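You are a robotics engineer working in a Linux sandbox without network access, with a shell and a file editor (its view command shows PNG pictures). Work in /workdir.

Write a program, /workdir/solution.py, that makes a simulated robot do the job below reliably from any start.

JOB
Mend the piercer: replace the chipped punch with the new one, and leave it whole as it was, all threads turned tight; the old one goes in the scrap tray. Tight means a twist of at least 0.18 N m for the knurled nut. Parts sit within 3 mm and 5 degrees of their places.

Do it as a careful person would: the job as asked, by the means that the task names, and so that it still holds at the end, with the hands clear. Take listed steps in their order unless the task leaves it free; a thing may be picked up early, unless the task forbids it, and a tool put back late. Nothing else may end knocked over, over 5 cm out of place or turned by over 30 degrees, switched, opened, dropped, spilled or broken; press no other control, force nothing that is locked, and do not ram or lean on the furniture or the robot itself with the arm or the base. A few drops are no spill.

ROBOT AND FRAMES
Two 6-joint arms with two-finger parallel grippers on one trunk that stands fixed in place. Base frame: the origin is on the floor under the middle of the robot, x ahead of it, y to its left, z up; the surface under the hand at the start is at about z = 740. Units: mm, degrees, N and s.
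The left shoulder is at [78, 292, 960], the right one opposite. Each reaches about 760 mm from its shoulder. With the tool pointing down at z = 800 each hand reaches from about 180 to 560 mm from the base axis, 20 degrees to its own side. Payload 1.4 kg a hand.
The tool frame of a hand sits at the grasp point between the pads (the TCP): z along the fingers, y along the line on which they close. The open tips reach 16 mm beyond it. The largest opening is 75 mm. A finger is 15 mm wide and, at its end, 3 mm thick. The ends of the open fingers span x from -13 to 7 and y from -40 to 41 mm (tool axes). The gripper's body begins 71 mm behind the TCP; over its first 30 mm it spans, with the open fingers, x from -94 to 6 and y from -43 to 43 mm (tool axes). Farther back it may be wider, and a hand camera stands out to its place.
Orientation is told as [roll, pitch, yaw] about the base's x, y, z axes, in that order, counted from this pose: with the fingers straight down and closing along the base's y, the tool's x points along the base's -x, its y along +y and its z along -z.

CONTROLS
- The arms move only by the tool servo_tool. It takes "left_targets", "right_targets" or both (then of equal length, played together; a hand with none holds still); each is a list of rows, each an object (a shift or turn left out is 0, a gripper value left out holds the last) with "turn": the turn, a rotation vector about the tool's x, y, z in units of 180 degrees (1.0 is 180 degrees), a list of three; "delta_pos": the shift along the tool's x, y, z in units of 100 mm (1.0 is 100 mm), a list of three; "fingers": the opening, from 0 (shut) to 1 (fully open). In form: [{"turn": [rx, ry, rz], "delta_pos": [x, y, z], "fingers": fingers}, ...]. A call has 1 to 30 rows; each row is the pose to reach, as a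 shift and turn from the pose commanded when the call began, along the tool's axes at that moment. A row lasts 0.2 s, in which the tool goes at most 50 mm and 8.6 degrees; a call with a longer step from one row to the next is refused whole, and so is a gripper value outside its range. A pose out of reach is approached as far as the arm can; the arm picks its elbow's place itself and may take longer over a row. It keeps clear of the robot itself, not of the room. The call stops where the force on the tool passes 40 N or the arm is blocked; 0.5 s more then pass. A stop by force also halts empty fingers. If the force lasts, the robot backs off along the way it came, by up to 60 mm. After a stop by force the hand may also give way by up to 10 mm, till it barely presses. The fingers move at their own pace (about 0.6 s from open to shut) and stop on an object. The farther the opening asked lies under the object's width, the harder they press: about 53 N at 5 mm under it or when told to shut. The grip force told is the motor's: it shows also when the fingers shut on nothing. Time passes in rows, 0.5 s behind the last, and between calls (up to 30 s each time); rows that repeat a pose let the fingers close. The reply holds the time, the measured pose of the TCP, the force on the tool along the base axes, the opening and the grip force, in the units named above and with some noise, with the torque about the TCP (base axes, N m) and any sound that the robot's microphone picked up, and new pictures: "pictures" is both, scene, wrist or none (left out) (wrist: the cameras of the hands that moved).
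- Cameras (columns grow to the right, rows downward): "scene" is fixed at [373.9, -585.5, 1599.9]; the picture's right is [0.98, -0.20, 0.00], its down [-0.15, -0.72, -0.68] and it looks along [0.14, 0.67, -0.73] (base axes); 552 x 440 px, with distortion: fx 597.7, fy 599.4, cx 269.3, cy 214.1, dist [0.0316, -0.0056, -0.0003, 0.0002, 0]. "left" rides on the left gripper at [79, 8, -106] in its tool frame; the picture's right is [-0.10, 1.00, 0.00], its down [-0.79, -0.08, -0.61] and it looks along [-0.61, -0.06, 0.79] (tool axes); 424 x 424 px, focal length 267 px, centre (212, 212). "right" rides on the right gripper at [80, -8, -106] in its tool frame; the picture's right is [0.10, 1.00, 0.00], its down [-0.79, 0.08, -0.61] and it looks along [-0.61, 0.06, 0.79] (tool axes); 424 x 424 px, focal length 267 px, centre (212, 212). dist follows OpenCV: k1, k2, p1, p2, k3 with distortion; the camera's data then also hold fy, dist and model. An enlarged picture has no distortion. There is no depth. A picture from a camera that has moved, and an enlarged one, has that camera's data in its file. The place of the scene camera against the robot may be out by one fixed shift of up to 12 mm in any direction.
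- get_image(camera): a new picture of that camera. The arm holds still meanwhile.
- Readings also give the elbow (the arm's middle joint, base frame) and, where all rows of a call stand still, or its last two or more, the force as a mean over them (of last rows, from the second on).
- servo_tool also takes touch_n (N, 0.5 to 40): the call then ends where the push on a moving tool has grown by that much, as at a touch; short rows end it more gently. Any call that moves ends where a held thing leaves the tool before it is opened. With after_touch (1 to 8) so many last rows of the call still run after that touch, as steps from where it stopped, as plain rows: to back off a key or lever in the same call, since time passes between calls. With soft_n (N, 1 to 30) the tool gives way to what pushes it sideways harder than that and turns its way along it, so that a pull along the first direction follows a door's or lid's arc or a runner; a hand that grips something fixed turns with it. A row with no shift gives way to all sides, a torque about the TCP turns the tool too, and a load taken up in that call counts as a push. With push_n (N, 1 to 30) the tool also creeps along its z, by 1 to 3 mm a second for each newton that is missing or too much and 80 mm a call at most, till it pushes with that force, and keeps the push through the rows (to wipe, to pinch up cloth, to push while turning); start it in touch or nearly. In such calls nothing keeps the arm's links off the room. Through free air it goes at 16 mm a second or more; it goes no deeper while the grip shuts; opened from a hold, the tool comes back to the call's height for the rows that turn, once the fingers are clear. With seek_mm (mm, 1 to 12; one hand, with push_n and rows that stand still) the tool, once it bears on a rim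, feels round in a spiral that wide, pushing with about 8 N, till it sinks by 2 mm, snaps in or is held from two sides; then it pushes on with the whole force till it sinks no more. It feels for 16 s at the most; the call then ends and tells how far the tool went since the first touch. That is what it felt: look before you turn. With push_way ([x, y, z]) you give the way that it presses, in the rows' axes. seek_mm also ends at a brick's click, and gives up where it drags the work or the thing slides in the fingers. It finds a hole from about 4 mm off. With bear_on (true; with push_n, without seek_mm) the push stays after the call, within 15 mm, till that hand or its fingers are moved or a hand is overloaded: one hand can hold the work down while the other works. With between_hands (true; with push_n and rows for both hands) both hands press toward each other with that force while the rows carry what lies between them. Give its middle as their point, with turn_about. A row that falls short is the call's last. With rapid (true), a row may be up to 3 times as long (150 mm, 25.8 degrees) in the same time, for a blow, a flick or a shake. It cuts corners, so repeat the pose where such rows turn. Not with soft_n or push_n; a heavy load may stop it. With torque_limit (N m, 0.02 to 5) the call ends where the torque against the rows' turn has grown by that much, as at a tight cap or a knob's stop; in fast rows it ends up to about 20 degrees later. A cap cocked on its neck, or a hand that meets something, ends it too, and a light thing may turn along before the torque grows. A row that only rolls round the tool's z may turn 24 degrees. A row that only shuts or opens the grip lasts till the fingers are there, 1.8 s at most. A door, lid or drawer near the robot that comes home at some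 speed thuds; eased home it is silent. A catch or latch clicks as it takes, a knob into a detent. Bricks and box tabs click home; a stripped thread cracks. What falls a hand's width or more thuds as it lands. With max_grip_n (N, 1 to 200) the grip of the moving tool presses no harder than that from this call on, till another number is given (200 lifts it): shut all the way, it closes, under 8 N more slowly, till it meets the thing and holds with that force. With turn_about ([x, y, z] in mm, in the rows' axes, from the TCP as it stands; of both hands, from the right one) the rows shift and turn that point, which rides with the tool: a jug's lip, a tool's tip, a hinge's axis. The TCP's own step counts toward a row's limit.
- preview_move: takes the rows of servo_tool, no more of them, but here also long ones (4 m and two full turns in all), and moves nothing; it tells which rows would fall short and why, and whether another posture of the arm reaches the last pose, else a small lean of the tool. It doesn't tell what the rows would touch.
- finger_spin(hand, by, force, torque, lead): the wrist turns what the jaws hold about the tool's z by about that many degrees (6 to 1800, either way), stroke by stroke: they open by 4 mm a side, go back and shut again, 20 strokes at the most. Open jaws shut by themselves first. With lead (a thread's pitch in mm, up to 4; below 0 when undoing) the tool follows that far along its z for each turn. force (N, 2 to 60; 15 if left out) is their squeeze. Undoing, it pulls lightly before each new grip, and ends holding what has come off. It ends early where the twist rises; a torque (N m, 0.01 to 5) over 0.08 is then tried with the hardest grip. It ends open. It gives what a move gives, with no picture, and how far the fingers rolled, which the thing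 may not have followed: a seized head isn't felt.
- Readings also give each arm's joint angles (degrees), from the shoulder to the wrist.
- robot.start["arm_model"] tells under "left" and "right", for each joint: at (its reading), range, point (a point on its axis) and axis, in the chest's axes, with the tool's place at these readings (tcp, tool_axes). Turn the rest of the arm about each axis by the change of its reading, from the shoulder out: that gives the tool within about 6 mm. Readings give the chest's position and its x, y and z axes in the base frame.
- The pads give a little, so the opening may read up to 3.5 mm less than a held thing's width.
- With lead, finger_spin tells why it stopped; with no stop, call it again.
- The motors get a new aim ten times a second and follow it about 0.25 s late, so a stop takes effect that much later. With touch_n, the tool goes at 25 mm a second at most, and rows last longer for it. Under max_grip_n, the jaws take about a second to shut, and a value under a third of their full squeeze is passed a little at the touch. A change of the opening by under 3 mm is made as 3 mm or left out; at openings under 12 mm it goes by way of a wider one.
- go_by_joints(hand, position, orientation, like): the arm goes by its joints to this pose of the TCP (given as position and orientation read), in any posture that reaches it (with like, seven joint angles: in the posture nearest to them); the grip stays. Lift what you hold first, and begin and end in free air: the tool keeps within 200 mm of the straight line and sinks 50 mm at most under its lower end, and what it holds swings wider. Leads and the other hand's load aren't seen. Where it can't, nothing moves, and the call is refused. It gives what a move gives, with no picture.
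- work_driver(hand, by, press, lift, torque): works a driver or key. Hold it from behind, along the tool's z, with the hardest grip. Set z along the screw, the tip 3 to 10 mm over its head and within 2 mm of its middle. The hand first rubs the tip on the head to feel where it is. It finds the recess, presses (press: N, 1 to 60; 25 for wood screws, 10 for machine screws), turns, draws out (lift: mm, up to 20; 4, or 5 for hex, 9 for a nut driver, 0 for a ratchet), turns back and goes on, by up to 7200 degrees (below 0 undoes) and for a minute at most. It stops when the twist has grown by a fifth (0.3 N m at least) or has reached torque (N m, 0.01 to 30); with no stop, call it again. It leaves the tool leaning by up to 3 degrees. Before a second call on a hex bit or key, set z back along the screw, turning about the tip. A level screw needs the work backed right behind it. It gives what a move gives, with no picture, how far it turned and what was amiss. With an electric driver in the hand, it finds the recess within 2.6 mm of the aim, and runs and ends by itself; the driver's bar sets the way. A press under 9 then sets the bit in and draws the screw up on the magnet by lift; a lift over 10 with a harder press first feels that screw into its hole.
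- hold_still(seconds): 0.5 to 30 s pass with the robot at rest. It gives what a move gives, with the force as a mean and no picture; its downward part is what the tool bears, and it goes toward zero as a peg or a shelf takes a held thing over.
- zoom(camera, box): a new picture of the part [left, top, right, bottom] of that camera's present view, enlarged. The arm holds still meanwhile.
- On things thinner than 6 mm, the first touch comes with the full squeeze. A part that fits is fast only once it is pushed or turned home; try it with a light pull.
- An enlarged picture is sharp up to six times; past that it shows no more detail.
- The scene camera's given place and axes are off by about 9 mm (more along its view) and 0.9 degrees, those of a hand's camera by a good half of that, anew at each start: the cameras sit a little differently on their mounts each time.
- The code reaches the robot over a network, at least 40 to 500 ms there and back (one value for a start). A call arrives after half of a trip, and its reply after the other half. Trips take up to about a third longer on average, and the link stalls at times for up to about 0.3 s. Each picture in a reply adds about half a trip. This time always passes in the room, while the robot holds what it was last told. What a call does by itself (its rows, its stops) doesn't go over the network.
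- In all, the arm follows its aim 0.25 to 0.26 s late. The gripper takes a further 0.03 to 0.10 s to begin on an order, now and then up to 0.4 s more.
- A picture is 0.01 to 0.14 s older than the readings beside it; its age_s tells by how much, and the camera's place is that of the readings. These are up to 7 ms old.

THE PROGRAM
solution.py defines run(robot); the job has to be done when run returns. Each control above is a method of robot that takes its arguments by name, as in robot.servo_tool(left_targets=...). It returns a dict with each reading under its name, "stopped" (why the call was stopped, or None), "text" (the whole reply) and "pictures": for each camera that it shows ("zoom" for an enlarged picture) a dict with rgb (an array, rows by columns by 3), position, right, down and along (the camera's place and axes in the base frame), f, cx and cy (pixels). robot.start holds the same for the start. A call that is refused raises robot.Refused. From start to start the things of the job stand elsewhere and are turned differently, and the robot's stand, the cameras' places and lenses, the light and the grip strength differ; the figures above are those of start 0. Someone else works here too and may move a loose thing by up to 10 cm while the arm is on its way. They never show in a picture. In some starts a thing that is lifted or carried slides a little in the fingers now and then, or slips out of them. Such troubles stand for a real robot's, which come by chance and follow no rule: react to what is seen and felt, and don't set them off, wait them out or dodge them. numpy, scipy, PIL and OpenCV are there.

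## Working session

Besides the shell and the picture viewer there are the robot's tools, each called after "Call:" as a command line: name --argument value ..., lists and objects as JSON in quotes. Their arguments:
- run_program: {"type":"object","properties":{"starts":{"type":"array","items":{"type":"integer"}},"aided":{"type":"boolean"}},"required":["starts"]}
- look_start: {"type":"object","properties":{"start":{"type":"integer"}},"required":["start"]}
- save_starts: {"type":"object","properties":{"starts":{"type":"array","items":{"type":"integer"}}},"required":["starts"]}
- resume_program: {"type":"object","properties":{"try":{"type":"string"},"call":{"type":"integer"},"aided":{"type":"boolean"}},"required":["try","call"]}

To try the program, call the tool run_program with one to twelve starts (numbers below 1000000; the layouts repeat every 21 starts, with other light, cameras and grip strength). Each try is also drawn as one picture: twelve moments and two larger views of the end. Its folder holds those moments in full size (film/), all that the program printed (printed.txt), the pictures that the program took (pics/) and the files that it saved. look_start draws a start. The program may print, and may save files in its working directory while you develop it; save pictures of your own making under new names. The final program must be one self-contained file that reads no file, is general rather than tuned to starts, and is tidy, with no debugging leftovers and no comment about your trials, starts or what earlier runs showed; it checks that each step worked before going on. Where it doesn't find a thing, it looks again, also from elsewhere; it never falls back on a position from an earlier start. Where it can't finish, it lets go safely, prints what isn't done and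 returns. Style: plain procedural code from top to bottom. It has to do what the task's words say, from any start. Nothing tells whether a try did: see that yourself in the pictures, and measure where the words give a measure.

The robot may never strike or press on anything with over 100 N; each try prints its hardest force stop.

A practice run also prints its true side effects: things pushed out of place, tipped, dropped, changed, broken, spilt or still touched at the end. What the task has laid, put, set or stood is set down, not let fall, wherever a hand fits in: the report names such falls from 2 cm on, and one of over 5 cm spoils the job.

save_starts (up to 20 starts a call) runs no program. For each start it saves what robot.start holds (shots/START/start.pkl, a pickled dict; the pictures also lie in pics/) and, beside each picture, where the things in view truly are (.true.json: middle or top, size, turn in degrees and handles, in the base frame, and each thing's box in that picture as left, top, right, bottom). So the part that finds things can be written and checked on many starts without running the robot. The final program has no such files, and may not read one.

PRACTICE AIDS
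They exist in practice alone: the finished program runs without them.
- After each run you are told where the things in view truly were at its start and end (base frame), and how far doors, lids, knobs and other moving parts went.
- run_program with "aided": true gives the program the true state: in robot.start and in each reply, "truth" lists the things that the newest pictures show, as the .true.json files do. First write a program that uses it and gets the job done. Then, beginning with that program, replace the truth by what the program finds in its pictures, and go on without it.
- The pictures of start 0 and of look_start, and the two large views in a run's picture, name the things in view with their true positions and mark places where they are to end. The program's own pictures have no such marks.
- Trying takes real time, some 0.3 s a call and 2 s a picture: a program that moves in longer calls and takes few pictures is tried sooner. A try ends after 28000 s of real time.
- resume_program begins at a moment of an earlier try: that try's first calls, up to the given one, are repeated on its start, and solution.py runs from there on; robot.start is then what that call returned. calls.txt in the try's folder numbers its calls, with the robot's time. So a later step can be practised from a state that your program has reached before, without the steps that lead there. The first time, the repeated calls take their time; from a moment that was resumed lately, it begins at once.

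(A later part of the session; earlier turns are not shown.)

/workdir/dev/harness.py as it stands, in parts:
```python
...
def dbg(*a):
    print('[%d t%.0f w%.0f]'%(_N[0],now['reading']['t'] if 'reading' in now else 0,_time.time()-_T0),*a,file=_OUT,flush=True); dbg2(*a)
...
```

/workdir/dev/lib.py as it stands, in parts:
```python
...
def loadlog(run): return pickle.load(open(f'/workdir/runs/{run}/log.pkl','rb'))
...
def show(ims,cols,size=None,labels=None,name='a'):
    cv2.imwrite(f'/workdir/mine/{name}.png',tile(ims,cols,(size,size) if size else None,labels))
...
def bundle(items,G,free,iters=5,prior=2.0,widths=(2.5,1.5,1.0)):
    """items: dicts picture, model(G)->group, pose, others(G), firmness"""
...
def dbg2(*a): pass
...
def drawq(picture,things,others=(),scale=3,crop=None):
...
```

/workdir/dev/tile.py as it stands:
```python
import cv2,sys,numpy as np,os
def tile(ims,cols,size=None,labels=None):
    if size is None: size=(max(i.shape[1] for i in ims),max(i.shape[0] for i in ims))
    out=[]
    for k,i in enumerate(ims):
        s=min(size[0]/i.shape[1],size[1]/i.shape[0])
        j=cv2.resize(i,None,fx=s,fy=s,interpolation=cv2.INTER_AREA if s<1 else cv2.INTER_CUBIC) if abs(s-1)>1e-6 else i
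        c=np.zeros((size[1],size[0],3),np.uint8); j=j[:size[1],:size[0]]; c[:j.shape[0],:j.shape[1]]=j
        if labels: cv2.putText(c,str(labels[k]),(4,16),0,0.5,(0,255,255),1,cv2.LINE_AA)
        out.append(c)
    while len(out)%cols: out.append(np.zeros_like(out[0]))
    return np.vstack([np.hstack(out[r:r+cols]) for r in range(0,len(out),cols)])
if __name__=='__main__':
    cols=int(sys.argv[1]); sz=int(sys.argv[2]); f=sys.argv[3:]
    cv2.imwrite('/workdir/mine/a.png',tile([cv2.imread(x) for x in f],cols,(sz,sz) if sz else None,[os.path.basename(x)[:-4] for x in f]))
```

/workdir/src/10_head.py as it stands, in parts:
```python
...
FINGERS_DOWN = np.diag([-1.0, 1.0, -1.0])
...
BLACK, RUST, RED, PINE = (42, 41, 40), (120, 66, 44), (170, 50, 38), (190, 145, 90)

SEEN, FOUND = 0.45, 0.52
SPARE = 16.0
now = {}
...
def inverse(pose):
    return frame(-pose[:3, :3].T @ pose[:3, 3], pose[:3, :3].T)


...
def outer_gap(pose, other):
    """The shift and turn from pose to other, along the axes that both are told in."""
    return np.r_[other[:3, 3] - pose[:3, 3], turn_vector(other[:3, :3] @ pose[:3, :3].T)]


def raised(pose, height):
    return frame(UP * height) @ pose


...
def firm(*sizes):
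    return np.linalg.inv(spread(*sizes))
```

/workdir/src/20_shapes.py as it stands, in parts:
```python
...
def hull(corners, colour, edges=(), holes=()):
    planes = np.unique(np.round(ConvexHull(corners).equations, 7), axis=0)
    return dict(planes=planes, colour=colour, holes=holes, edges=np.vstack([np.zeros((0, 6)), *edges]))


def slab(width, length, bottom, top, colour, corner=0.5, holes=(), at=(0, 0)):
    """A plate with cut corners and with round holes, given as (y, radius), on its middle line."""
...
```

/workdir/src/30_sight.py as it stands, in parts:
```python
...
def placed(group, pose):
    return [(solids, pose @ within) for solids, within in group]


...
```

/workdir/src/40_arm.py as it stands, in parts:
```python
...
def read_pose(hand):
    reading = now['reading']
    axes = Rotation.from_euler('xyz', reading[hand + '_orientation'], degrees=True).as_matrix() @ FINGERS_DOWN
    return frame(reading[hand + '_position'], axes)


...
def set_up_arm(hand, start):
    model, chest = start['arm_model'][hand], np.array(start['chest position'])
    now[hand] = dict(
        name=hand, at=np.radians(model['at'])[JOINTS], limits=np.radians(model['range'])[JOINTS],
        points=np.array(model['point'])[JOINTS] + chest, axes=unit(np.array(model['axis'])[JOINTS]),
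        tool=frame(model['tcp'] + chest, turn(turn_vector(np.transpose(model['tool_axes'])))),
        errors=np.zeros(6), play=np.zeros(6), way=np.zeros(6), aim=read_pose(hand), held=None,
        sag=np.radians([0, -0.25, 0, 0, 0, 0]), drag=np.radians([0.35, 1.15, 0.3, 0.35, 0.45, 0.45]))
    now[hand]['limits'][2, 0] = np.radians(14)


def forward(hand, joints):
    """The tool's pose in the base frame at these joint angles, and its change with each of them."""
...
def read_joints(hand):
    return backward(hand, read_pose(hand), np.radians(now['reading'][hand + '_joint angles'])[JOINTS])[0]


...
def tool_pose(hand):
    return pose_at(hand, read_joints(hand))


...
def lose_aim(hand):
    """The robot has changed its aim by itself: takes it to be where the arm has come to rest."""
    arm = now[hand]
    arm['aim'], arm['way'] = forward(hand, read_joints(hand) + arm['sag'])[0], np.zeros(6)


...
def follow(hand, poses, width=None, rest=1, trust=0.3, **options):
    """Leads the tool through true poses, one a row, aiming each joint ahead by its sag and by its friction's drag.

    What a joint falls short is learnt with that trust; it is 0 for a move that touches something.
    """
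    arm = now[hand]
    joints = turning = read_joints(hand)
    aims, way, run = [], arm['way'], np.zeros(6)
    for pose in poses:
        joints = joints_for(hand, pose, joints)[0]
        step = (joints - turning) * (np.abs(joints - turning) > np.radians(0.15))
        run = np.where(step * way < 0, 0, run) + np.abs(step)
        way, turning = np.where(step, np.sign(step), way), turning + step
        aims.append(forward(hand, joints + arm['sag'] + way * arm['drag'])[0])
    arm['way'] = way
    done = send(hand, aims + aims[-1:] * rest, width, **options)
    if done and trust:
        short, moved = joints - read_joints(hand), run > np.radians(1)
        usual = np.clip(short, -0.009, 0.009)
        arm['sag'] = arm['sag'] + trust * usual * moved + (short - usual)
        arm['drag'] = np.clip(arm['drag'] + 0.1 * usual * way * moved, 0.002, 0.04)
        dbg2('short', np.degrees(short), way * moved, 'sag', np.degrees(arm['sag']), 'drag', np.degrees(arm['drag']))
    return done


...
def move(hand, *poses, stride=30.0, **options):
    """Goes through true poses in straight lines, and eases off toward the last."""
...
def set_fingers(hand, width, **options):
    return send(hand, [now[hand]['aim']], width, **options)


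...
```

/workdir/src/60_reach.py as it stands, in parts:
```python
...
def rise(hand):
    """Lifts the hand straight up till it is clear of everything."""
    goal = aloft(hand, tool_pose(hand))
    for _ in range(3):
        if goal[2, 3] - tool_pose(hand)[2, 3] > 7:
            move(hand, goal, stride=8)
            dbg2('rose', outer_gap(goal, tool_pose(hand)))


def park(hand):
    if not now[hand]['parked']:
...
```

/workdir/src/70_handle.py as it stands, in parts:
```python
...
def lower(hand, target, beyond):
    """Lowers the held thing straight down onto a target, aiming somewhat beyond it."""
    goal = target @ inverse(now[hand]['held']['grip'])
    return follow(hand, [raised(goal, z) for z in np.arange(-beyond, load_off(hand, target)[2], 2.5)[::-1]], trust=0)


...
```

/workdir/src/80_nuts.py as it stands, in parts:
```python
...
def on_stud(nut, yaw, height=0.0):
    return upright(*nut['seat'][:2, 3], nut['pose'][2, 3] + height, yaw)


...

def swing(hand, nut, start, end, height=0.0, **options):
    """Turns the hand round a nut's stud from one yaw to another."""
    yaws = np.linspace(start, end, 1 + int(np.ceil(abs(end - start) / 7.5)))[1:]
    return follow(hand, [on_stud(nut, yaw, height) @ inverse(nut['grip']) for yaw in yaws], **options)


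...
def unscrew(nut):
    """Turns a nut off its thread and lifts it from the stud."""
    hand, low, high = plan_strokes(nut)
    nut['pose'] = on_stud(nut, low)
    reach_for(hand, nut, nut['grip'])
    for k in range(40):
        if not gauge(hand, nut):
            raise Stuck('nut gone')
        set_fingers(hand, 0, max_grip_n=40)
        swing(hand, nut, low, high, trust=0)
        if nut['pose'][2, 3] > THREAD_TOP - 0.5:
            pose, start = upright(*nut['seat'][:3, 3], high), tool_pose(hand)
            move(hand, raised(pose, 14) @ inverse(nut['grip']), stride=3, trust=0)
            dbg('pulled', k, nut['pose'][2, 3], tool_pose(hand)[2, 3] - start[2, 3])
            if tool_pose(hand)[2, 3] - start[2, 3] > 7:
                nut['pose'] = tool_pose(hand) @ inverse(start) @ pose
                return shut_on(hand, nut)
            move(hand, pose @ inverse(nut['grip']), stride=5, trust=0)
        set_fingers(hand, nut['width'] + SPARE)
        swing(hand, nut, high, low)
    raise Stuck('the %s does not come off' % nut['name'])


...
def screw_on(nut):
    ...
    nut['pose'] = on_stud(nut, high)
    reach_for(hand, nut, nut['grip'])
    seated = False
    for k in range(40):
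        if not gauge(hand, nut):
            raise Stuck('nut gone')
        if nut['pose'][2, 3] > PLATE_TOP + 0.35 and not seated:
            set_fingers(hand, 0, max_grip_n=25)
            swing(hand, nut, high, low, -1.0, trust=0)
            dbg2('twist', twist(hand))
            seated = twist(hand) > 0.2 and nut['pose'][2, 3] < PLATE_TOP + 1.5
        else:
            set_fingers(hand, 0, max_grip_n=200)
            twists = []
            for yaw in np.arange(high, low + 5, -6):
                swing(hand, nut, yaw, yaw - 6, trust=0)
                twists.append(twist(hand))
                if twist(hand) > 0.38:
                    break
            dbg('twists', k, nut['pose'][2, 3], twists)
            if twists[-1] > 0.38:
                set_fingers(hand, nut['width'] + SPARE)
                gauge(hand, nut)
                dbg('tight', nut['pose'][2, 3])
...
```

View /workdir/mine/a.png

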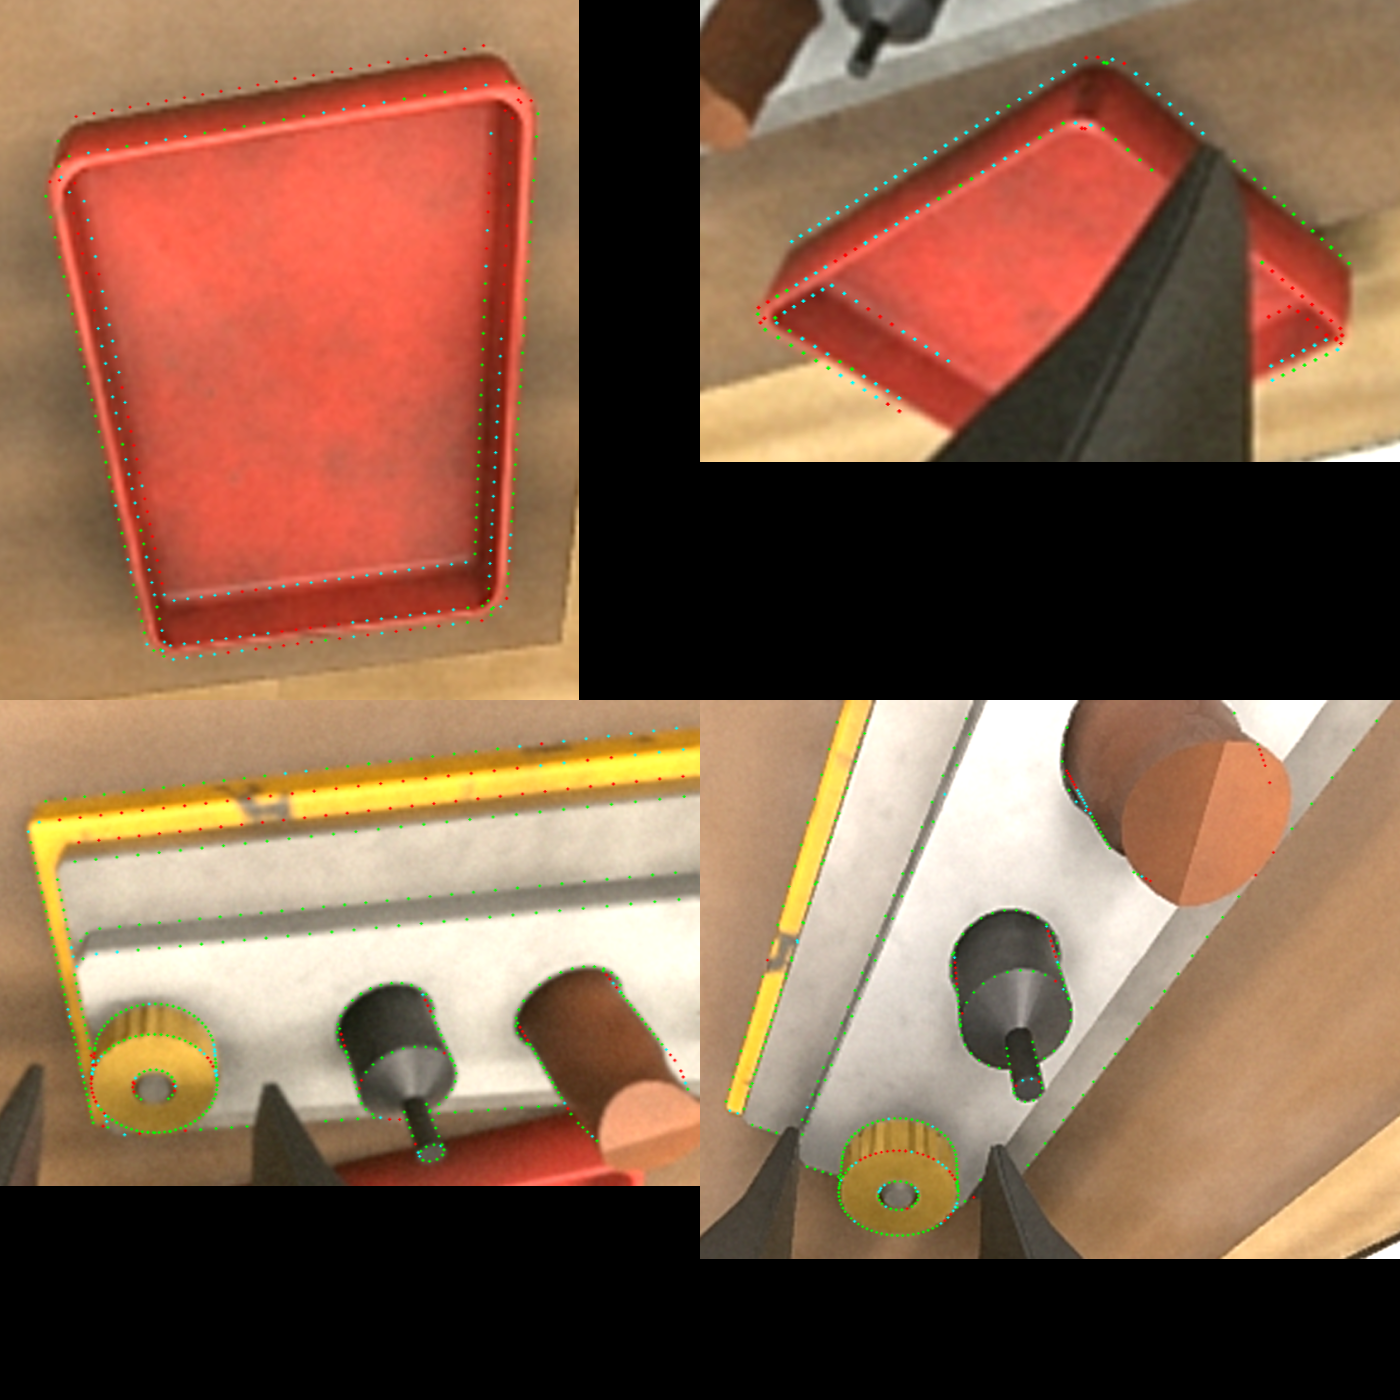

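```bash
cd /workdir && python3 - <<'E'
exec(open('/workdir/dev/lib.py').read())
def tray(G):
    w,l,t,h,fl=G['w'],G['l'],G['t'],G['h'],G['fl']
    return [([slab(w-2*t,l-2*t,0,fl,RED)]+[slab(t,l-8,0,h,RED,at=(x*(w-t)/2,0)) for x in(-1,1)]+[slab(w-8,t,0,h,RED,at=(0,y*(l-t)/2)) for y in (-1,1)],np.eye(4))]
items=[]
for r in ('018_start0','018_start2','018_start18','018_start19','017_start0','017_start11','017_start19'):
    for f in loadlog(r)['fits']:
        if f['name']=='TRAY' and f['found']['score']>0.52 and f['found']['count']>250:
            items.append(dict(picture=f['picture'],model=tray,pose=f['found']['pose'],others=f['others'],firmness=firm(20,20,0.7,0.5,0.5,10)))
print(len(items))
G=bundle(items[:10],dict(w=97,l=127,t=3.3,h=25,fl=4),['w','l','t','h','fl'],iters=6)
ims=[drawq(i['picture'],placed(tray(G),i['pose']),i['others'],4,10) for i in items[:3]]
show(ims,3,450)
E
```

```text
6
0 0.565 {'w': 98.0, 'l': 128.0, 't': 3.9, 'h': 24.0, 'fl': 3.0}
1 0.562 {'w': 99.0, 'l': 129.0, 't': 4.0, 'h': 23.0, 'fl': 2.0}
2 0.574 {'w': 100.0, 'l': 130.0, 't': 4.06, 'h': 22.0, 'fl': 1.0}
3 0.583 {'w': 101.0, 'l': 130.63, 't': 4.17, 'h': 21.0, 'fl': 0.0}Traceback (most recent call last):
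  File "<stdin>", line 11, in <module>
  File "<string>", line 27, in bundle
  File "<string>", line 24, in M
  File "<stdin>", line 4, in tray
  File "<string>", line 124, in slab
  File "<string>", line 113, in hull
  File "scipy/spatial/_qhull.pyx", line 2492, in scipy.spatial._qhull.ConvexHull.__init__
  File "scipy/spatial/_qhull.pyx", line 356, in scipy.spatial._qhull._Qhull.__init__
scipy.spatial._qhull.QhullError: QH6154 Qhull precision error: Initial simplex is flat (facet 1 is coplanar with the interior point)

While executing:  | qhull i Qt
Options selected for Qhull 2020.2.r 2020/08/31:
  run-id 501840138  incidence  Qtriangulate  _pre-merge  _zero-centrum
  _max-width 1.2e+02  Error-roundoff 8.5e-14  _one-merge 5.9e-13
  _near-inside 3e-12  Visible-distance 1.7e-13  U-max-coplanar 1.7e-13
  Width-outside 3.4e-13  _wide-facet 1e-12  _maxoutside 6.8e-13

The input to qhull appears to be less than 3 dimensional, or a
computation has overflowed.

Qhull could not construct a clearly convex simplex from points:
- p4(v4):    46    61     0
- p12(v3):   -46   -61     0
- p0(v2):    46   -61     0
- p8(v1):   -46    61     0

The center point is coplanar with a facet, or a vertex is coplanar
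with a neighboring facet.  The maximum round off error for
computing distances is 8.5e-14.  The center point, facets and distances
to the center point are as follows:

center point        0        0        0

facet p12 p0 p8 distance=    0
facet p4 p0 p8 distance=    0
facet p4 p12 p8 distance=    0
facet p4 p12 p0 distance=    0

These points either have a maximum or minimum x-coordinate, or
they maximize the determinant for k coordinates.  Trial points
are first selected from points that maximize a coordinate.

The min and max coordinates for each dimension are:
  0:    -46.33     46.33  difference= 92.66
  1:    -61.14     61.14  difference= 122.3
  2:         0         0  difference=    0

If the input should be full dimensional, you have several options that
may determine an initial simplex:
  - use 'QJ'  to joggle the input and make it full dimensional
  - use 'QbB' to scale the points to the unit cube
  - use 'QR0' to randomly rotate the input for different maximum points
  - use 'Qs'  to search all points for the initial simplex
  - use 'En'  to specify a maximum roundoff error less than 8.5e-14.
  - trace execution with 'T3' to see the determinant for each point.

If the input is lower dimensional:
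  - use 'QJ' to joggle the input and make it full dimensional
  - use 'Qbk:0Bk:0' to delete coordinate k from the input.  You should
    pick the coordinate with the least range.  The hull will have the
    correct topology.
  - determine the flat containing the points, rotate the points
    into a coordinate plane, and delete the other coordinates.
  - add one or more points to make the input full dimensional.
```

```bash
cd /workdir && python3 - <<'E' 2>&1 | tail -12
exec(open('/workdir/dev/lib.py').read())
def tray(G):
    w,l,b,h=G['w'],G['l'],G['b'],G['h']
    return [([slab(w,l,b,h,RED,5)],np.eye(4))]
items=[]
for r in ('018_start0','018_start2','018_start18','018_start19','017_start0','017_start11','017_start19'):
    for f in loadlog(r)['fits']:
        if f['name']=='TRAY' and f['found']['score']>0.52 and f['found']['count']>250:
            p=f['found']['pose']
            items.append(dict(picture=f['picture'],model=tray,pose=p,others=f['others'],firmness=firm(20,20,0.3,0.5,0.5,10)))
G=bundle(items[:10],dict(w=99,l=129,b=2,h=24),['w','l','b','h'],iters=6)
ims=[drawq(i['picture'],placed(tray(G),i['pose']),i['others'],4,10) for i in items[:6]]
show(ims,3,400)
E
```

```text
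0 0.741 {'w': 99.93, 'l': 128.89, 'b': 3.0, 'h': 23.29}
1 0.783 {'w': 100.11, 'l': 128.83, 'b': 4.0, 'h': 23.2}
2 0.800 {'w': 100.2, 'l': 128.85, 'b': 4.94, 'h': 23.16}
3 0.796 {'w': 100.21, 'l': 128.92, 'b': 4.99, 'h': 23.06}
4 0.797 {'w': 100.2, 'l': 128.83, 'b': 4.4, 'h': 23.0}
5 0.800 {'w': 100.19, 'l': 128.77, 'b': 4.33, 'h': 23.02}
sd {'w': np.float64(0.48), 'l': np.float64(0.66), 'b': np.float64(1.35), 'h': np.float64(1.24)}
```

View /workdir/mine/a.png

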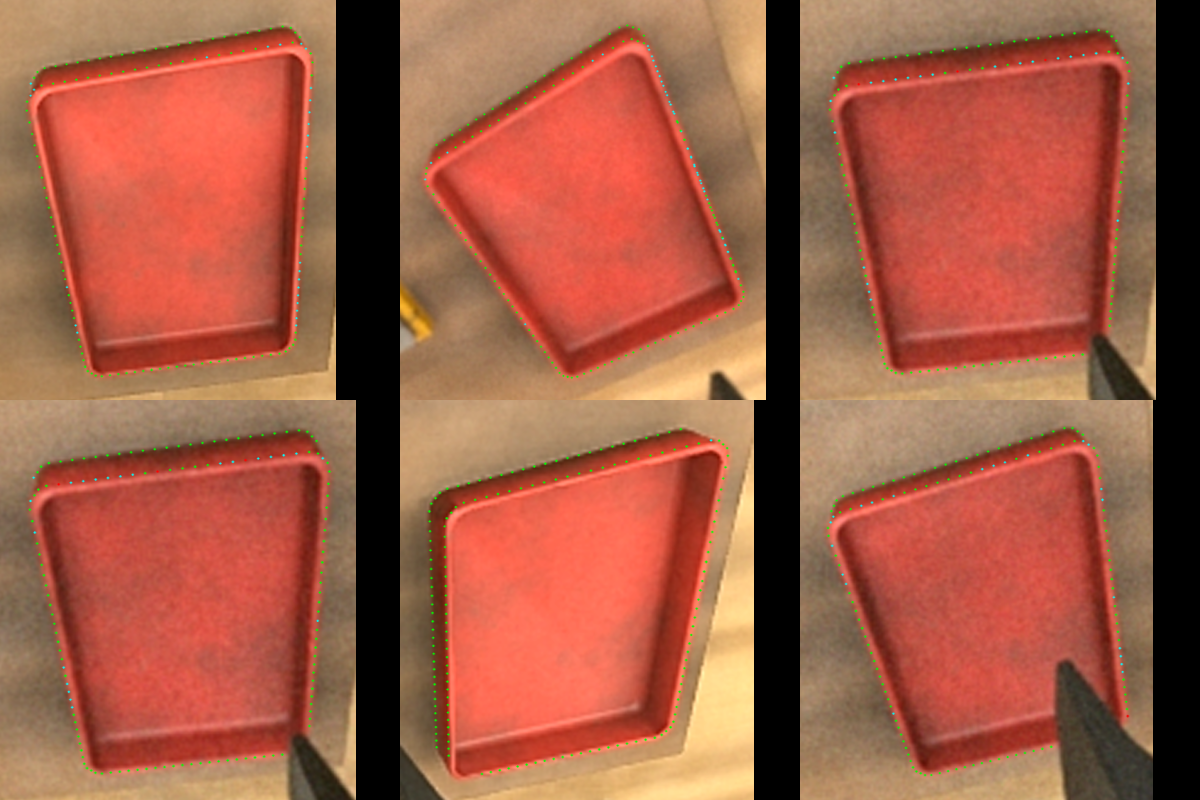

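```bash
cd /workdir && python3 - <<'E'
def sub(p,a,b,n=1):
    s=open(p).read(); assert a in s,(p,a); open(p,'w').write(s.replace(a,b) if n==0 else s.replace(a,b,n))
s=open('src/20_shapes.py').read()
a=s.index('TRAY = '); b=s.index('STAND = ')
s=s[:a]+"TRAY = [slab(100, 129.3, 5, 24.5, RED, 5, [(y, 44) for y in (-15, 0, 15)]), hull([(x, y, z) for x in (-46, 46) for y in (-61, 61) for z in (0, 4)], RED)]\n"+s[b:]
open('src/20_shapes.py','w').write(s)
sub('src/10_head.py',"0.45, 0.52","0.38, 0.5")
sub('src/40_arm.py',"run > np.radians(1)","run > np.radians(0.6)")
sub('src/40_arm.py',"    arm['aim'], arm['way'] = forward(hand, read_joints(hand) + arm['sag'])[0], np.zeros(6)\n",'''    arm.update(aim=forward(hand, read_joints(hand) + arm['sag'])[0], way=np.zeros(6), agreed=False)


def agree_aim(hand):
    """Rows count from the robot's last aim, so this sets that aim to the one that is kept here. Needs free air."""
    arm = now[hand]
    angles = Rotation.from_matrix(arm['aim'][:3, :3] @ FINGERS_DOWN).as_euler('xyz', degrees=True)
    before = read_pose(hand)
    now['reading'] = now['robot'].go_by_joints(hand=hand, position=arm['aim'][:3, 3].tolist(), orientation=angles.tolist(),
                                               like=list(now['reading'][hand + '_joint angles']))
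    dbg('agree', outer_gap(before, read_pose(hand))[:3], outer_gap(arm['aim'], read_pose(hand))[:3])
    arm.update(way=np.zeros(6), agreed=True)
''')
sub('src/40_arm.py',"aim=read_pose(hand), held=None,","aim=read_pose(hand), agreed=False, held=None,")
sub('src/60_reach.py','''            dbg2('rose', outer_gap(goal, tool_pose(hand)))
''','''            dbg2('rose', outer_gap(goal, tool_pose(hand)))
    if not now[hand]['agreed'] and not now[hand]['held']:
        agree_aim(hand)
''')
sub('src/70_handle.py',"        move(hand, goal, stride=8)\n","        move(hand, *([raised(goal, 9)] if off[2] < 9 else []), goal, stride=6)\n")
sub('src/80_nuts.py','''def swing(hand, nut, start, end, height=0.0, **options):
    """Turns the hand round a nut's stud from one yaw to another."""
    yaws = np.linspace(start, end, 1 + int(np.ceil(abs(end - start) / 7.5)))[1:]
    return follow(hand, [on_stud(nut, yaw, height) @ inverse(nut['grip']) for yaw in yaws], **options)
''','''def swing(hand, nut, start, end, height=0.0):
    """Turns the hand, and the nut in it, from one yaw to another."""
    yaws = np.linspace(start, end, 1 + int(np.ceil(abs(end - start) / 7.5)))[1:]
    return follow(hand, [on_stud(nut, yaw, height) @ inverse(nut['grip']) for yaw in yaws], trust=0)


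def swing_back(hand, nut, start, end):
    """Opens the fingers and turns them round the nut for a new grip, on which they come down from above."""
    set_fingers(hand, nut['width'] + SPARE)
    yaws = np.linspace(start, end, 1 + int(np.ceil(abs(end - start) / 7.5)))[1:]
    path = [on_stud(nut, yaw, min(10, 2 * k)) for k, yaw in enumerate(yaws)] + [on_stud(nut, end, z) for z in (7, 4, 2, 0)]
    follow(hand, [pose @ inverse(nut['grip']) for pose in path], trust=0.5)
''')
sub('src/80_nuts.py',", trust=0)\n        if nut['pose'][2, 3] > THREAD",")\n        if nut['pose'][2, 3] > THREAD")
sub('src/80_nuts.py',"        set_fingers(hand, nut['width'] + SPARE)\n        swing(hand, nut, high, low)\n    raise","        swing_back(hand, nut, high, low)\n    raise")
sub('src/80_nuts.py',"        set_fingers(hand, nut['width'] + SPARE)\n        swing(hand, nut, low, high)\n    raise","        swing_back(hand, nut, low, high)\n    raise")
sub('src/80_nuts.py',"-1.0, trust=0)","-1.0)")
sub('src/80_nuts.py',"yaw - 6, trust=0)","yaw - 6)")
open('dev/sub.py','w').write('''def sub(p,a,b,n=1):
    p='/workdir/src/'+p if '/' not in p else p
    s=open(p).read(); assert a in s,(p,a); open(p,'w').write(s.replace(a,b) if n==0 else s.replace(a,b,n))
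def cut(p,a,b,new):
    p='/workdir/src/'+p if '/' not in p else p
    s=open(p).read(); i=s.index(a); j=s.index(b,i+1) if b else len(s); open(p,'w').write(s[:i]+new+s[j:])
''')
E
dev/mk.sh full
```

```text
(no output)
```

Call:
run_program --starts '[0,2,18,19]'

```text
start 0: the program ran to its end; ended at 1909 s after 813 calls; force stops 0; side effects: none; picture: runs/019_start0/film.png
truly, at the start (base frame, mm): thin punch middle [501.0, 106.0, 792.0], turned -90.0 degrees; thin punch middle [501.0, 34.0, 792.0], turned -90.0 degrees; new punch middle [608.0, -174.0, 780.0], turned -130.0 degrees; retainer plate middle [501.0, 70.0, 777.0], turned -90.0 degrees; knurled nut middle [501.0, 154.0, 790.0], turned -90.0 degrees; knurled nut middle [501.0, -14.0, 790.0], turned -90.0 degrees; chipped punch middle [501.0, 70.0, 792.0], turned -90.0 degrees; scrap tray top [531.0, 275.0, 756.0], turned 90.0 degrees; repair board middle [481.0, 70.0, 746.0], turned -90.0 degrees; punch holder middle [501.0, 70.0, 775.0], turned -90.0 degrees; scrap tray middle [531.0, 275.0, 764.0], turned -90.0 degrees; punch stand middle [541.0, -130.0, 758.0], turned -90.0 degrees
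truly, at the end (base frame, mm): thin punch middle [501.0, 106.0, 792.0], turned -89.0 degrees; thin punch middle [501.0, 34.0, 792.0], turned -89.0 degrees; new punch middle [501.0, 70.0, 792.0], turned -71.0 degrees; retainer plate middle [502.0, 70.0, 777.0], turned -90.0 degrees; knurled nut middle [501.0, 154.0, 790.0], turned -41.0 degrees; knurled nut middle [501.0, -14.0, 790.0], turned -61.0 degrees; chipped punch middle [527.0, 276.0, 784.0], turned 2.0 degrees; scrap tray top [531.0, 275.0, 756.0], turned 90.0 degrees; scrap tray middle [531.0, 275.0, 764.0], turned -90.0 degrees; folded work shirt middle [490.0, 596.0, 769.0], turned -89.0 degrees; punch stand middle [541.0, -130.0, 758.0], turned -90.0 degrees; folded work shirt middle [507.0, 601.0, 749.0], turned -91.0 degrees; repair board middle [481.0, 70.0, 746.0], turned -90.0 degrees; punch holder middle [501.0, 70.0, 775.0], turned -90.0 degrees
DONE t=1909 calls=813

start 2: the program ran to its end; ended at 859 s after 367 calls; force stops 0; side effects: none; picture: runs/019_start2/film.png
truly, at the start (base frame, mm): thin punch middle [501.0, -44.0, 792.0], turned -90.0 degrees; thin punch middle [501.0, -116.0, 792.0], turned -90.0 degrees; new punch middle [590.0, -308.0, 780.0], turned 93.0 degrees; retainer plate middle [501.0, -80.0, 777.0], turned -90.0 degrees; knurled nut middle [501.0, 4.0, 790.0], turned -90.0 degrees; knurled nut middle [501.0, -164.0, 790.0], turned -90.0 degrees; chipped punch middle [501.0, -80.0, 792.0], turned -90.0 degrees; scrap tray top [531.0, 125.0, 756.0], turned 90.0 degrees; punch holder middle [501.0, -80.0, 775.0], turned -90.0 degrees; repair board middle [481.0, -80.0, 746.0], turned -90.0 degrees; punch stand middle [541.0, -280.0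, 758.0], turned -90.0 degrees; scrap tray middle [531.0, 125.0, 764.0], turned -90.0 degrees
truly, at the end (base frame, mm): thin punch middle [500.0, -45.0, 792.0], turned -90.0 degrees; thin punch middle [500.0, -117.0, 792.0], turned -90.0 degrees; new punch middle [590.0, -308.0, 780.0], turned 93.0 degrees; retainer plate middle [395.0, -78.0, 757.0], turned -90.0 degrees; knurled nut middle [395.0, 83.0, 759.0], turned -16.0 degrees; knurled nut middle [396.0, -240.0, 759.0], turned 178.0 degrees; chipped punch middle [536.0, 125.0, 784.0], turned -30.0 degrees; scrap tray top [531.0, 125.0, 756.0], turned 90.0 degrees; punch stand middle [541.0, -280.0, 758.0], turned -90.0 degrees; punch holder middle [501.0, -80.0, 775.0], turned -90.0 degrees; repair board middle [481.0, -80.0, 746.0], turned -90.0 degrees; scrap tray middle [531.0, 125.0, 764.0], turned -90.0 degrees; folded work shirt middle [490.0, 446.0, 769.0], turned -89.0 degrees
EXC <run_path>.Stuck: the chipped punch is not to be found

start 18: the program ran to its end; ended at 857 s after 393 calls; force stops 0; side effects: pp keeper is still touched; picture: runs/019_start18/film.png
truly, at the start (base frame, mm): thin punch middle [501.0, 56.0, 792.0], turned -90.0 degrees; thin punch middle [501.0, -16.0, 792.0], turned -90.0 degrees; new punch middle [471.0, -131.0, 780.0], turned 101.0 degrees; retainer plate middle [501.0, 20.0, 777.0], turned -90.0 degrees; knurled nut middle [501.0, 104.0, 790.0], turned -90.0 degrees; knurled nut middle [501.0, -64.0, 790.0], turned -90.0 degrees; chipped punch middle [501.0, 20.0, 792.0], turned -90.0 degrees; scrap tray top [618.0, 8.0, 756.0], turned 14.0 degrees; punch holder middle [501.0, 20.0, 775.0], turned -90.0 degrees; repair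 board middle [481.0, 20.0, 746.0], turned -90.0 degrees; punch stand middle [541.0, -180.0, 758.0], turned -90.0 degrees; scrap tray middle [618.0, 8.0, 764.0], turned -166.0 degrees; folded work shirt middle [489.0, 546.0, 769.0], turned -89.0 degrees; folded work shirt middle [506.0, 551.0, 749.0], turned -91.0 degrees
truly, at the end (base frame, mm): thin punch middle [501.0, 56.0, 792.0], turned -91.0 degrees; thin punch middle [501.0, -16.0, 792.0], turned -89.0 degrees; new punch middle [502.0, 19.0, 792.0], turned 146.0 degrees; retainer plate middle [501.0, 13.0, 826.0], turned -90.0 degrees; knurled nut middle [398.0, -142.0, 759.0], turned 0.0 degrees; chipped punch middle [613.0, 8.0, 784.0], turned -148.0 degrees; scrap tray top [618.0, 8.0, 756.0], turned 14.0 degrees; punch holder middle [501.0, 20.0, 775.0], turned -90.0 degrees; repair board middle [481.0, 20.0, 746.0], turned -90.0 degrees; scrap tray middle [618.0, 8.0, 764.0], turned -166.0 degrees; punch stand middle [541.0, -180.0, 758.0], turned -90.0 degrees; repair leaflet middle [836.0, -4.0, 873.0], turned -90.0 degrees
EXC <run_path>.Stuck: not down

start 19: the program ran to its end; ended at 643 s after 282 calls; force stops 0; side effects: none; picture: runs/019_start19/film.png
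truly, at the start (base frame, mm): thin punch middle [551.0, 156.0, 792.0], turned -90.0 degrees; thin punch middle [551.0, 84.0, 792.0], turned -90.0 degrees; new punch middle [553.0, -67.0, 780.0], turned 47.0 degrees; retainer plate middle [551.0, 120.0, 777.0], turned -90.0 degrees; knurled nut middle [551.0, 204.0, 790.0], turned -90.0 degrees; knurled nut middle [551.0, 36.0, 790.0], turned -90.0 degrees; chipped punch middle [551.0, 120.0, 792.0], turned -90.0 degrees; scrap tray top [581.0, 325.0, 756.0], turned 90.0 degrees; repair board middle [531.0, 120.0, 746.0], turned -90.0 degrees; punch holder middle [551.0, 120.0, 775.0], turned -90.0 degrees; punch stand middle [591.0, -80.0, 758.0], turned -90.0 degrees; scrap tray middle [581.0, 325.0, 764.0], turned -90.0 degrees
truly, at the end (base frame, mm): thin punch middle [550.0, 156.0, 792.0], turned -90.0 degrees; thin punch middle [550.0, 84.0, 792.0], turned -90.0 degrees; new punch middle [553.0, -67.0, 780.0], turned 47.0 degrees; retainer plate middle [550.0, 120.0, 777.0], turned -90.0 degrees; knurled nut middle [550.0, 204.0, 790.0], turned -90.0 degrees; knurled nut middle [550.0, 36.0, 797.0], turned -108.0 degrees; chipped punch middle [550.0, 120.0, 792.0], turned -90.0 degrees; punch holder middle [550.0, 120.0, 775.0], turned -90.0 degrees; repair board middle [531.0, 120.0, 746.0], turned -90.0 degrees; punch stand middle [591.0, -80.0, 758.0], turned -90.0 degrees; scrap tray middle [581.0, 325.0, 764.0], turned -90.0 degrees; repair leaflet middle [837.0, 135.0, 873.0], turned -81.0 degrees
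EXC <run_path>.Stuck: the right nut does not come off
```

```bash
cd /workdir; cp solution.py dev/solution_019.py; grep -vE "SNAP|search|^\[[0-9]+ t[0-9]+ w[0-9]+\]    " runs/019_start0/log.txt | sed 's/np.float64//g' | cut -c1-230
```

```text
[1 t1 w1] agree [0. 0. 0.] [0. 0. 0.]
[3 t5 w3] agree [0. 0. 0.] [0.  0.1 0. ]
[20 t41 w37] strokes right 15 -14.38619188262441 105.61380811737558
[142 t346 w404] pulled 18 37.2677520717089 9.627117073274576
[151 t366 w430] set down [-1.51 -1.81 -1.45] [-2.1, -2.8, 8.8]
[156 t374 w438] put right nut board [-104.67 -162.03   -2.21]
[156 t374 w438] strokes left 5 -37.633913577095896 72.3660864229041
[294 t717 w882] pulled 20 37.42060846942255 13.76866010116862
[303 t737 w905] set down [-0.95  1.07 -1.51] [-0.6, -0.2, 10.0]
[308 t745 w911] put left nut board [-106.09  161.23   -2.41]
[308 t745 w912] plan plate 0.72 left tilt 10 yaw -90
[321 t769 w935] took 43.8 [-0.    1.09  0.92]
[330 t790 w965] set down [ 1.14  0.49 -1.67] [0.7, -1.4, 1.5]
[335 t798 w972] put plate board [-105.37   -0.75   -0.06]
[335 t798 w973] plan chipped punch 0.72 left tilt 10 yaw -90
[351 t826 w990] took 17.0 [-1.24  0.   -0.65]
[359 t845 w1010] set down [-0.82  0.71  0.83] [0.4, -0.9, 6.5]
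[364 t852 w1016] put chipped punch board [ 26.68 205.44   5.46]
[364 t852 w1020] plan new punch 0.6 right tilt 25 yaw 15
[375 t876 w1034] took 17.0 [0.91 0.   5.86]
[386 t896 w1056] hover [-0.02  0.05 -6.92] [-0.03  0.01  0.18]
[391 t903 w1063] hover [-1.62 -1.76 -5.41] [-0.59  0.35  0.01]
[396 t911 w1071] hover [-1.37  0.85  3.83] [ 0.55 -0.02  0.08]
[401 t918 w1083] hover [-0.37 -0.69 -6.54] [-1.21  0.63 -0.07]
[406 t926 w1091] hover [-0.35 -0.67  3.71] [ 0.17 -0.14  0.11]
[411 t933 w1099] hover [ 0.87  1.5  -1.52] [ 0.13  0.09 -0.05]
[416 t941 w1111] lowered [-0.06  0.76  0.39] [-0.02 -0.46 -0.31] [2.2, 1.1, 2.3]
[421 t949 w1117] put new punch holder [-0.38 -1.21 12.76]
[421 t949 w1118] plan plate 0.72 left tilt 10 yaw -90
[435 t977 w1144] took 43.8 [-0.    1.74  0.07]
[447 t999 w1169] hover [-0.08  0.42 -7.23] [-0.24  1.    0.06]
[452 t1006 w1177] hover [-0.75  2.11  2.95] [ 0.46 -0.22 -0.12]
[457 t1014 w1186] hover [-0.84  0.35 -1.05] [0.1  0.29 0.02]
[462 t1025 w1205] lowered [ 3.8   7.65 42.62] [ 4.08 -1.63  0.8 ] [-1.8, 0.3, 12.3]
[464 t1028 w1230] STOPPED servo_tool stopped in row 2 (left hand): it sank and bears again, or is held from two sides; the commanded pose is now the measured one
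[464 t1028 w1230] TEXT ['the left tool went since the first touch: [-1.7, 2.8, -45.7]', 'stopped in row 2 (left hand): it sank and bears again, or is held from two sides; the commanded pose is now the measured one']
[468 t1044 w1238] felt [0.61 0.2  2.12] [ 0.63 -2.24  0.12] [1.4, -1.5, 0.3]
[470 t1046 w1270] TEXT ['the left tool went since the first touch: [0.1, -0.1, -0.1]']
[474 t1066 w1277] felt [ 0.52 -0.51  1.32] [ 0.21 -2.18 -0.51] [-1.4, 0.0, 3.9]
[479 t1077 w1286] agree [ 6.2 -4.1 36.4] [ -0.62   0.71 -12.12]
[481 t1079 w1288] put plate holder [ 0.29 -0.57 20.56]
[481 t1079 w1290] plan left nut 0.87 left tilt 10 yaw -15
[497 t1111 w1311] took 24.8 [-0.28  0.    1.45]
[508 t1130 w1335] hover [-0.46  0.57  0.04] [-0.18 -1.14  0.02]
[513 t1138 w1351] lowered [-2.32 -0.26  9.34] [ 0.02  0.13 -0.08] [1.2, 1.1, 9.4]
[515 t1140 w1390] TEXT ['the left tool went since the first touch: [0.5, 0.0, -0.1]']
[519 t1162 w1400] felt [-0.8  -1.    9.17] [-0.74 -1.53 -0.55] [-0.2, 0.1, 7.2]
[521 t1164 w1411] STOPPED servo_tool stopped in row 2 (left hand): it sank and bears again, or is held from two sides; the commanded pose is now the measured one
[521 t1164 w1411] TEXT ['the left tool went since the first touch: [1.2, 0.5, -8.7]', 'stopped in row 2 (left hand): it sank and bears again, or is held from two sides; the commanded pose is now the measured one']
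[525 t1173 w1420] felt [ 0.54 -0.4   0.51] [-0.15 -0.29 -0.53] [0.0, 0.4, 0.5]
[529 t1180 w1427] agree [ 0.3 -0.4  4.8] [ -2.24   0.47 -10.93]
[531 t1182 w1429] put left nut holder [ 0.32 83.69 37.57]
[531 t1182 w1429] strokes left 5 -108.28900245620451 71.71099754379549
[626 t1461 w1741] twists 13 30.29251133440414 [0.18, 0.45]
[629 t1464 w1745] tight 30.141129837884634
[629 t1464 w1745] plan right nut 0.8 right tilt 15 yaw 30
[651 t1507 w1787] took 24.0 [-1.3   0.   -2.13]
[662 t1526 w1809] hover [-1.5   2.33 -3.75] [0.01 0.18 0.19]
[667 t1534 w1818] hover [ 0.2   1.41 -1.13] [0.36 0.29 0.2 ]
[672 t1542 w1826] hover [-0.97 -0.12  0.7 ] [ 0.06 -0.3  -0.32]
[677 t1550 w1838] lowered [0.23 0.37 3.65] [-0.1  -0.28  0.13] [-0.2, 0.2, -0.1]
[679 t1552 w1874] TEXT ['the right tool went since the first touch: [0.3, 0.1, 0.2]']
[683 t1574 w1881] felt [ 0.2   0.04 -0.09] [0.04 0.16 0.44] [-3.7, -1.7, 7.8]
[689 t1586 w1891] agree [ 5.7  2.5 33.1] [ -2.32   0.27 -12.73]
[691 t1588 w1893] put right nut holder [  0.4  -84.07  36.89]
[691 t1588 w1894] strokes right 20 -36.94100545896302 103.05899454103698
[808 t1898 w2217] twists 16 30.29281471467894 [0.29, 0.3, 0.18, 0.22, 0.37, 0.46]
[811 t1901 w2222] tight 30.306475963480025
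```

```bash
cd /workdir && for s in 2 18 19; do echo == $s; grep -vE "SNAP|search|^\[[0-9]+ t[0-9]+ w[0-9]+\]    |^  |Traceback" runs/019_start$s/log.txt | cut -c1-260 | tail -n 32; done
```

```text
== 2
[1 t1 w1] agree [0. 0. 0.] [0. 0. 0.]
[3 t4 w3] agree [0. 0. 0.] [0. 0. 0.]
[20 t37 w41] strokes right 10 -72.89576576139167 107.10423423860833
[139 t372 w459] pulled 17 37.20477098280824 8.296204947537035
[148 t392 w484] set down [-0.6  -0.98 -1.25] [-1.5, 0.3, 9.6]
[153 t399 w490] put right nut board [-104.01 -160.08   -2.46]
[153 t399 w491] strokes left 20 -104.54866936207112 15.451330637928876
[279 t695 w923] pulled 18 37.40831383167932 8.533461259405044
[288 t713 w944] set down [ 0.52  0.95 -1.41] [-1.2, 1.8, 8.1]
[293 t720 w950] put left nut board [-103.46  162.08   -3.14]
[293 t720 w950] plan plate 0.72 right tilt 10 yaw 90
[304 t741 w965] took 43.8 [-0.   -1.01  0.14]
[313 t760 w988] set down [ 0.11  0.35 -1.87] [-2.0, 0.7, 1.3]
[318 t768 w994] put plate board [-105.47    3.14   -0.52]
[318 t768 w997] plan chipped punch 0.52 left tilt 30 yaw -75
[329 t790 w1011] took 16.8 [ 1.26  0.   -0.7 ]
[337 t807 w1030] set down [ 4.45 -1.08 -0.28] [-0.9, 0.6, 3.4]
[342 t814 w1036] put chipped punch None [ 35.67 203.86   3.72]
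<run_path>.Stuck: the chipped punch is not to be found
== 18
[150 t333 w416] strokes left 10 -113.8147145733636 66.1852854266364
[237 t566 w754] pulled 12 37.082902323458896 14.08738831829453
[246 t585 w778] set down [-0.1   0.85  0.14] [0.1, 0.2, 8.5]
[251 t592 w785] put left nut board [-104.08  161.57   -0.34]
[251 t592 w786] plan plate 0.67 left tilt 15 yaw -90
[261 t608 w803] took 43.9 [ 0.  -0.9  0.6]
[270 t625 w828] set down [-0.09  1.14 -0.94] [-0.9, 0.8, 2.6]
[275 t632 w835] put plate board [-105.51   -0.09    0.14]
[275 t632 w838] plan chipped punch 0.43 right tilt 35 yaw 90
[286 t655 w853] took 16.8 [-0.95  0.    0.52]
[294 t669 w870] set down [ 2.42 -0.17 -1.46] [1.5, 0.4, 2.8]
[299 t676 w876] put chipped punch board [123.23  -9.57   4.5 ]
[299 t676 w878] plan new punch 0.69 right tilt 20 yaw 30
[309 t692 w889] took 17.2 [3.3  0.   1.17]
[320 t708 w908] hover [-1.62 -1.01 -5.03] [-1.13  0.69  0.21]
[325 t714 w914] hover [-0.69  0.09  1.76] [ 1.44 -0.23 -0.09]
[330 t720 w924] lowered [ 0.13 -0.59  3.14] [-0.51  0.08 -0.03] [-0.1, -1.3, 0.9]
[332 t721 w957] TEXT ['the right tool went since the first touch: [0.2, 0.1, -0.1]']
[336 t742 w963] felt [ 0.76 -0.17  0.95] [-0.36  0.11 -0.5 ] [-2.0, -1.8, 7.5]
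[341 t750 w970] agree [ 2.   1.9 56.2] [2.57 1.4  9.53]
[343 t752 w972] put new punch holder [ 0.26  0.38 12.35]
[343 t752 w972] plan plate 0.67 left tilt 15 yaw -90
[354 t772 w988] took 43.9 [ 0.   -0.06  0.04]
[366 t790 w1008] hover [ 1.81  0.09 -1.61] [-0.2  -0.05 -0.07]
[371 t797 w1016] hover [-1.33 -0.83 -0.44] [ 0.19  0.36 -0.  ]
[376 t804 w1024] hover [-0.59 -0.71 -0.13] [-0.    0.01  0.01]
[381 t814 w1041] lowered [ 1.97 -2.46 46.32] [-0.75 -1.33  0.63] [-0.6, 0.5, 12.1]
[383 t815 w1072] TEXT ['the left tool went since the first touch: [0.0, -0.4, 0.7]']
[387 t836 w1078] felt [  0.06 -10.89  48.24] [-3.66 -6.57  0.55] [2.4, -0.4, 3.5]
[389 t837 w1108] TEXT ['the left tool went since the first touch: [-0.2, -0.4, -0.2]']
[393 t857 w1113] felt [ 0.2  -8.67 48.22] [-2.94 -6.34 -0.17] [-2.7, 1.7, 1.5]
<run_path>.Stuck: not down
== 19
[1 t1 w1] agree [ 0.  -0.1  0. ] [ 0.  -0.1  0. ]
[3 t5 w3] agree [0. 0. 0.] [0.1 0.1 0. ]
[20 t38 w39] strokes left 25 -87.63207174603082 32.36792825396918
[158 t347 w457] STOPPED servo_tool stopped in row 12 (left hand): the held thing left the tool; the commanded pose is now the measured one
[158 t347 w457] TEXT ['stopped in row 12 (left hand): the held thing left the tool; the commanded pose is now the measured one']
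[164 t361 w474] STOPPED servo_tool stopped in row 12 (left hand): the held thing left the tool; the commanded pose is now the measured one
[164 t361 w474] TEXT ['stopped in row 12 (left hand): the held thing left the tool; the commanded pose is now the measured one']
[182 t404 w523] STOPPED servo_tool stopped in row 12 (left hand): the held thing left the tool; the commanded pose is now the measured one
[182 t404 w523] TEXT ['stopped in row 12 (left hand): the held thing left the tool; the commanded pose is now the measured one']
[218 t490 w628] STOPPED servo_tool stopped in row 5 (left hand): the held thing left the tool; the commanded pose is now the measured one
[218 t490 w628] TEXT ['stopped in row 5 (left hand): the held thing left the tool; the commanded pose is now the measured one']
[249 t560 w708] STOPPED servo_tool stopped in row 11 (left hand): the held thing left the tool; the commanded pose is now the measured one
[249 t560 w708] TEXT ['stopped in row 11 (left hand): the held thing left the tool; the commanded pose is now the measured one']
[261 t588 w742] STOPPED servo_tool stopped in row 14 (left hand): the held thing left the tool; the commanded pose is now the measured one
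[261 t588 w742] TEXT ['stopped in row 14 (left hand): the held thing left the tool; the commanded pose is now the measured one']
[267 t602 w752] STOPPED servo_tool stopped in row 3 (left hand): the held thing left the tool; the commanded pose is now the measured one
[267 t602 w752] TEXT ['stopped in row 3 (left hand): the held thing left the tool; the commanded pose is now the measured one']
[274 t618 w773] STOPPED servo_tool stopped in row 16 (left hand): the held thing left the tool; the commanded pose is now the measured one
[274 t618 w773] TEXT ['stopped in row 16 (left hand): the held thing left the tool; the commanded pose is now the measured one']
<run_path>.Stuck: the right nut does not come off
```

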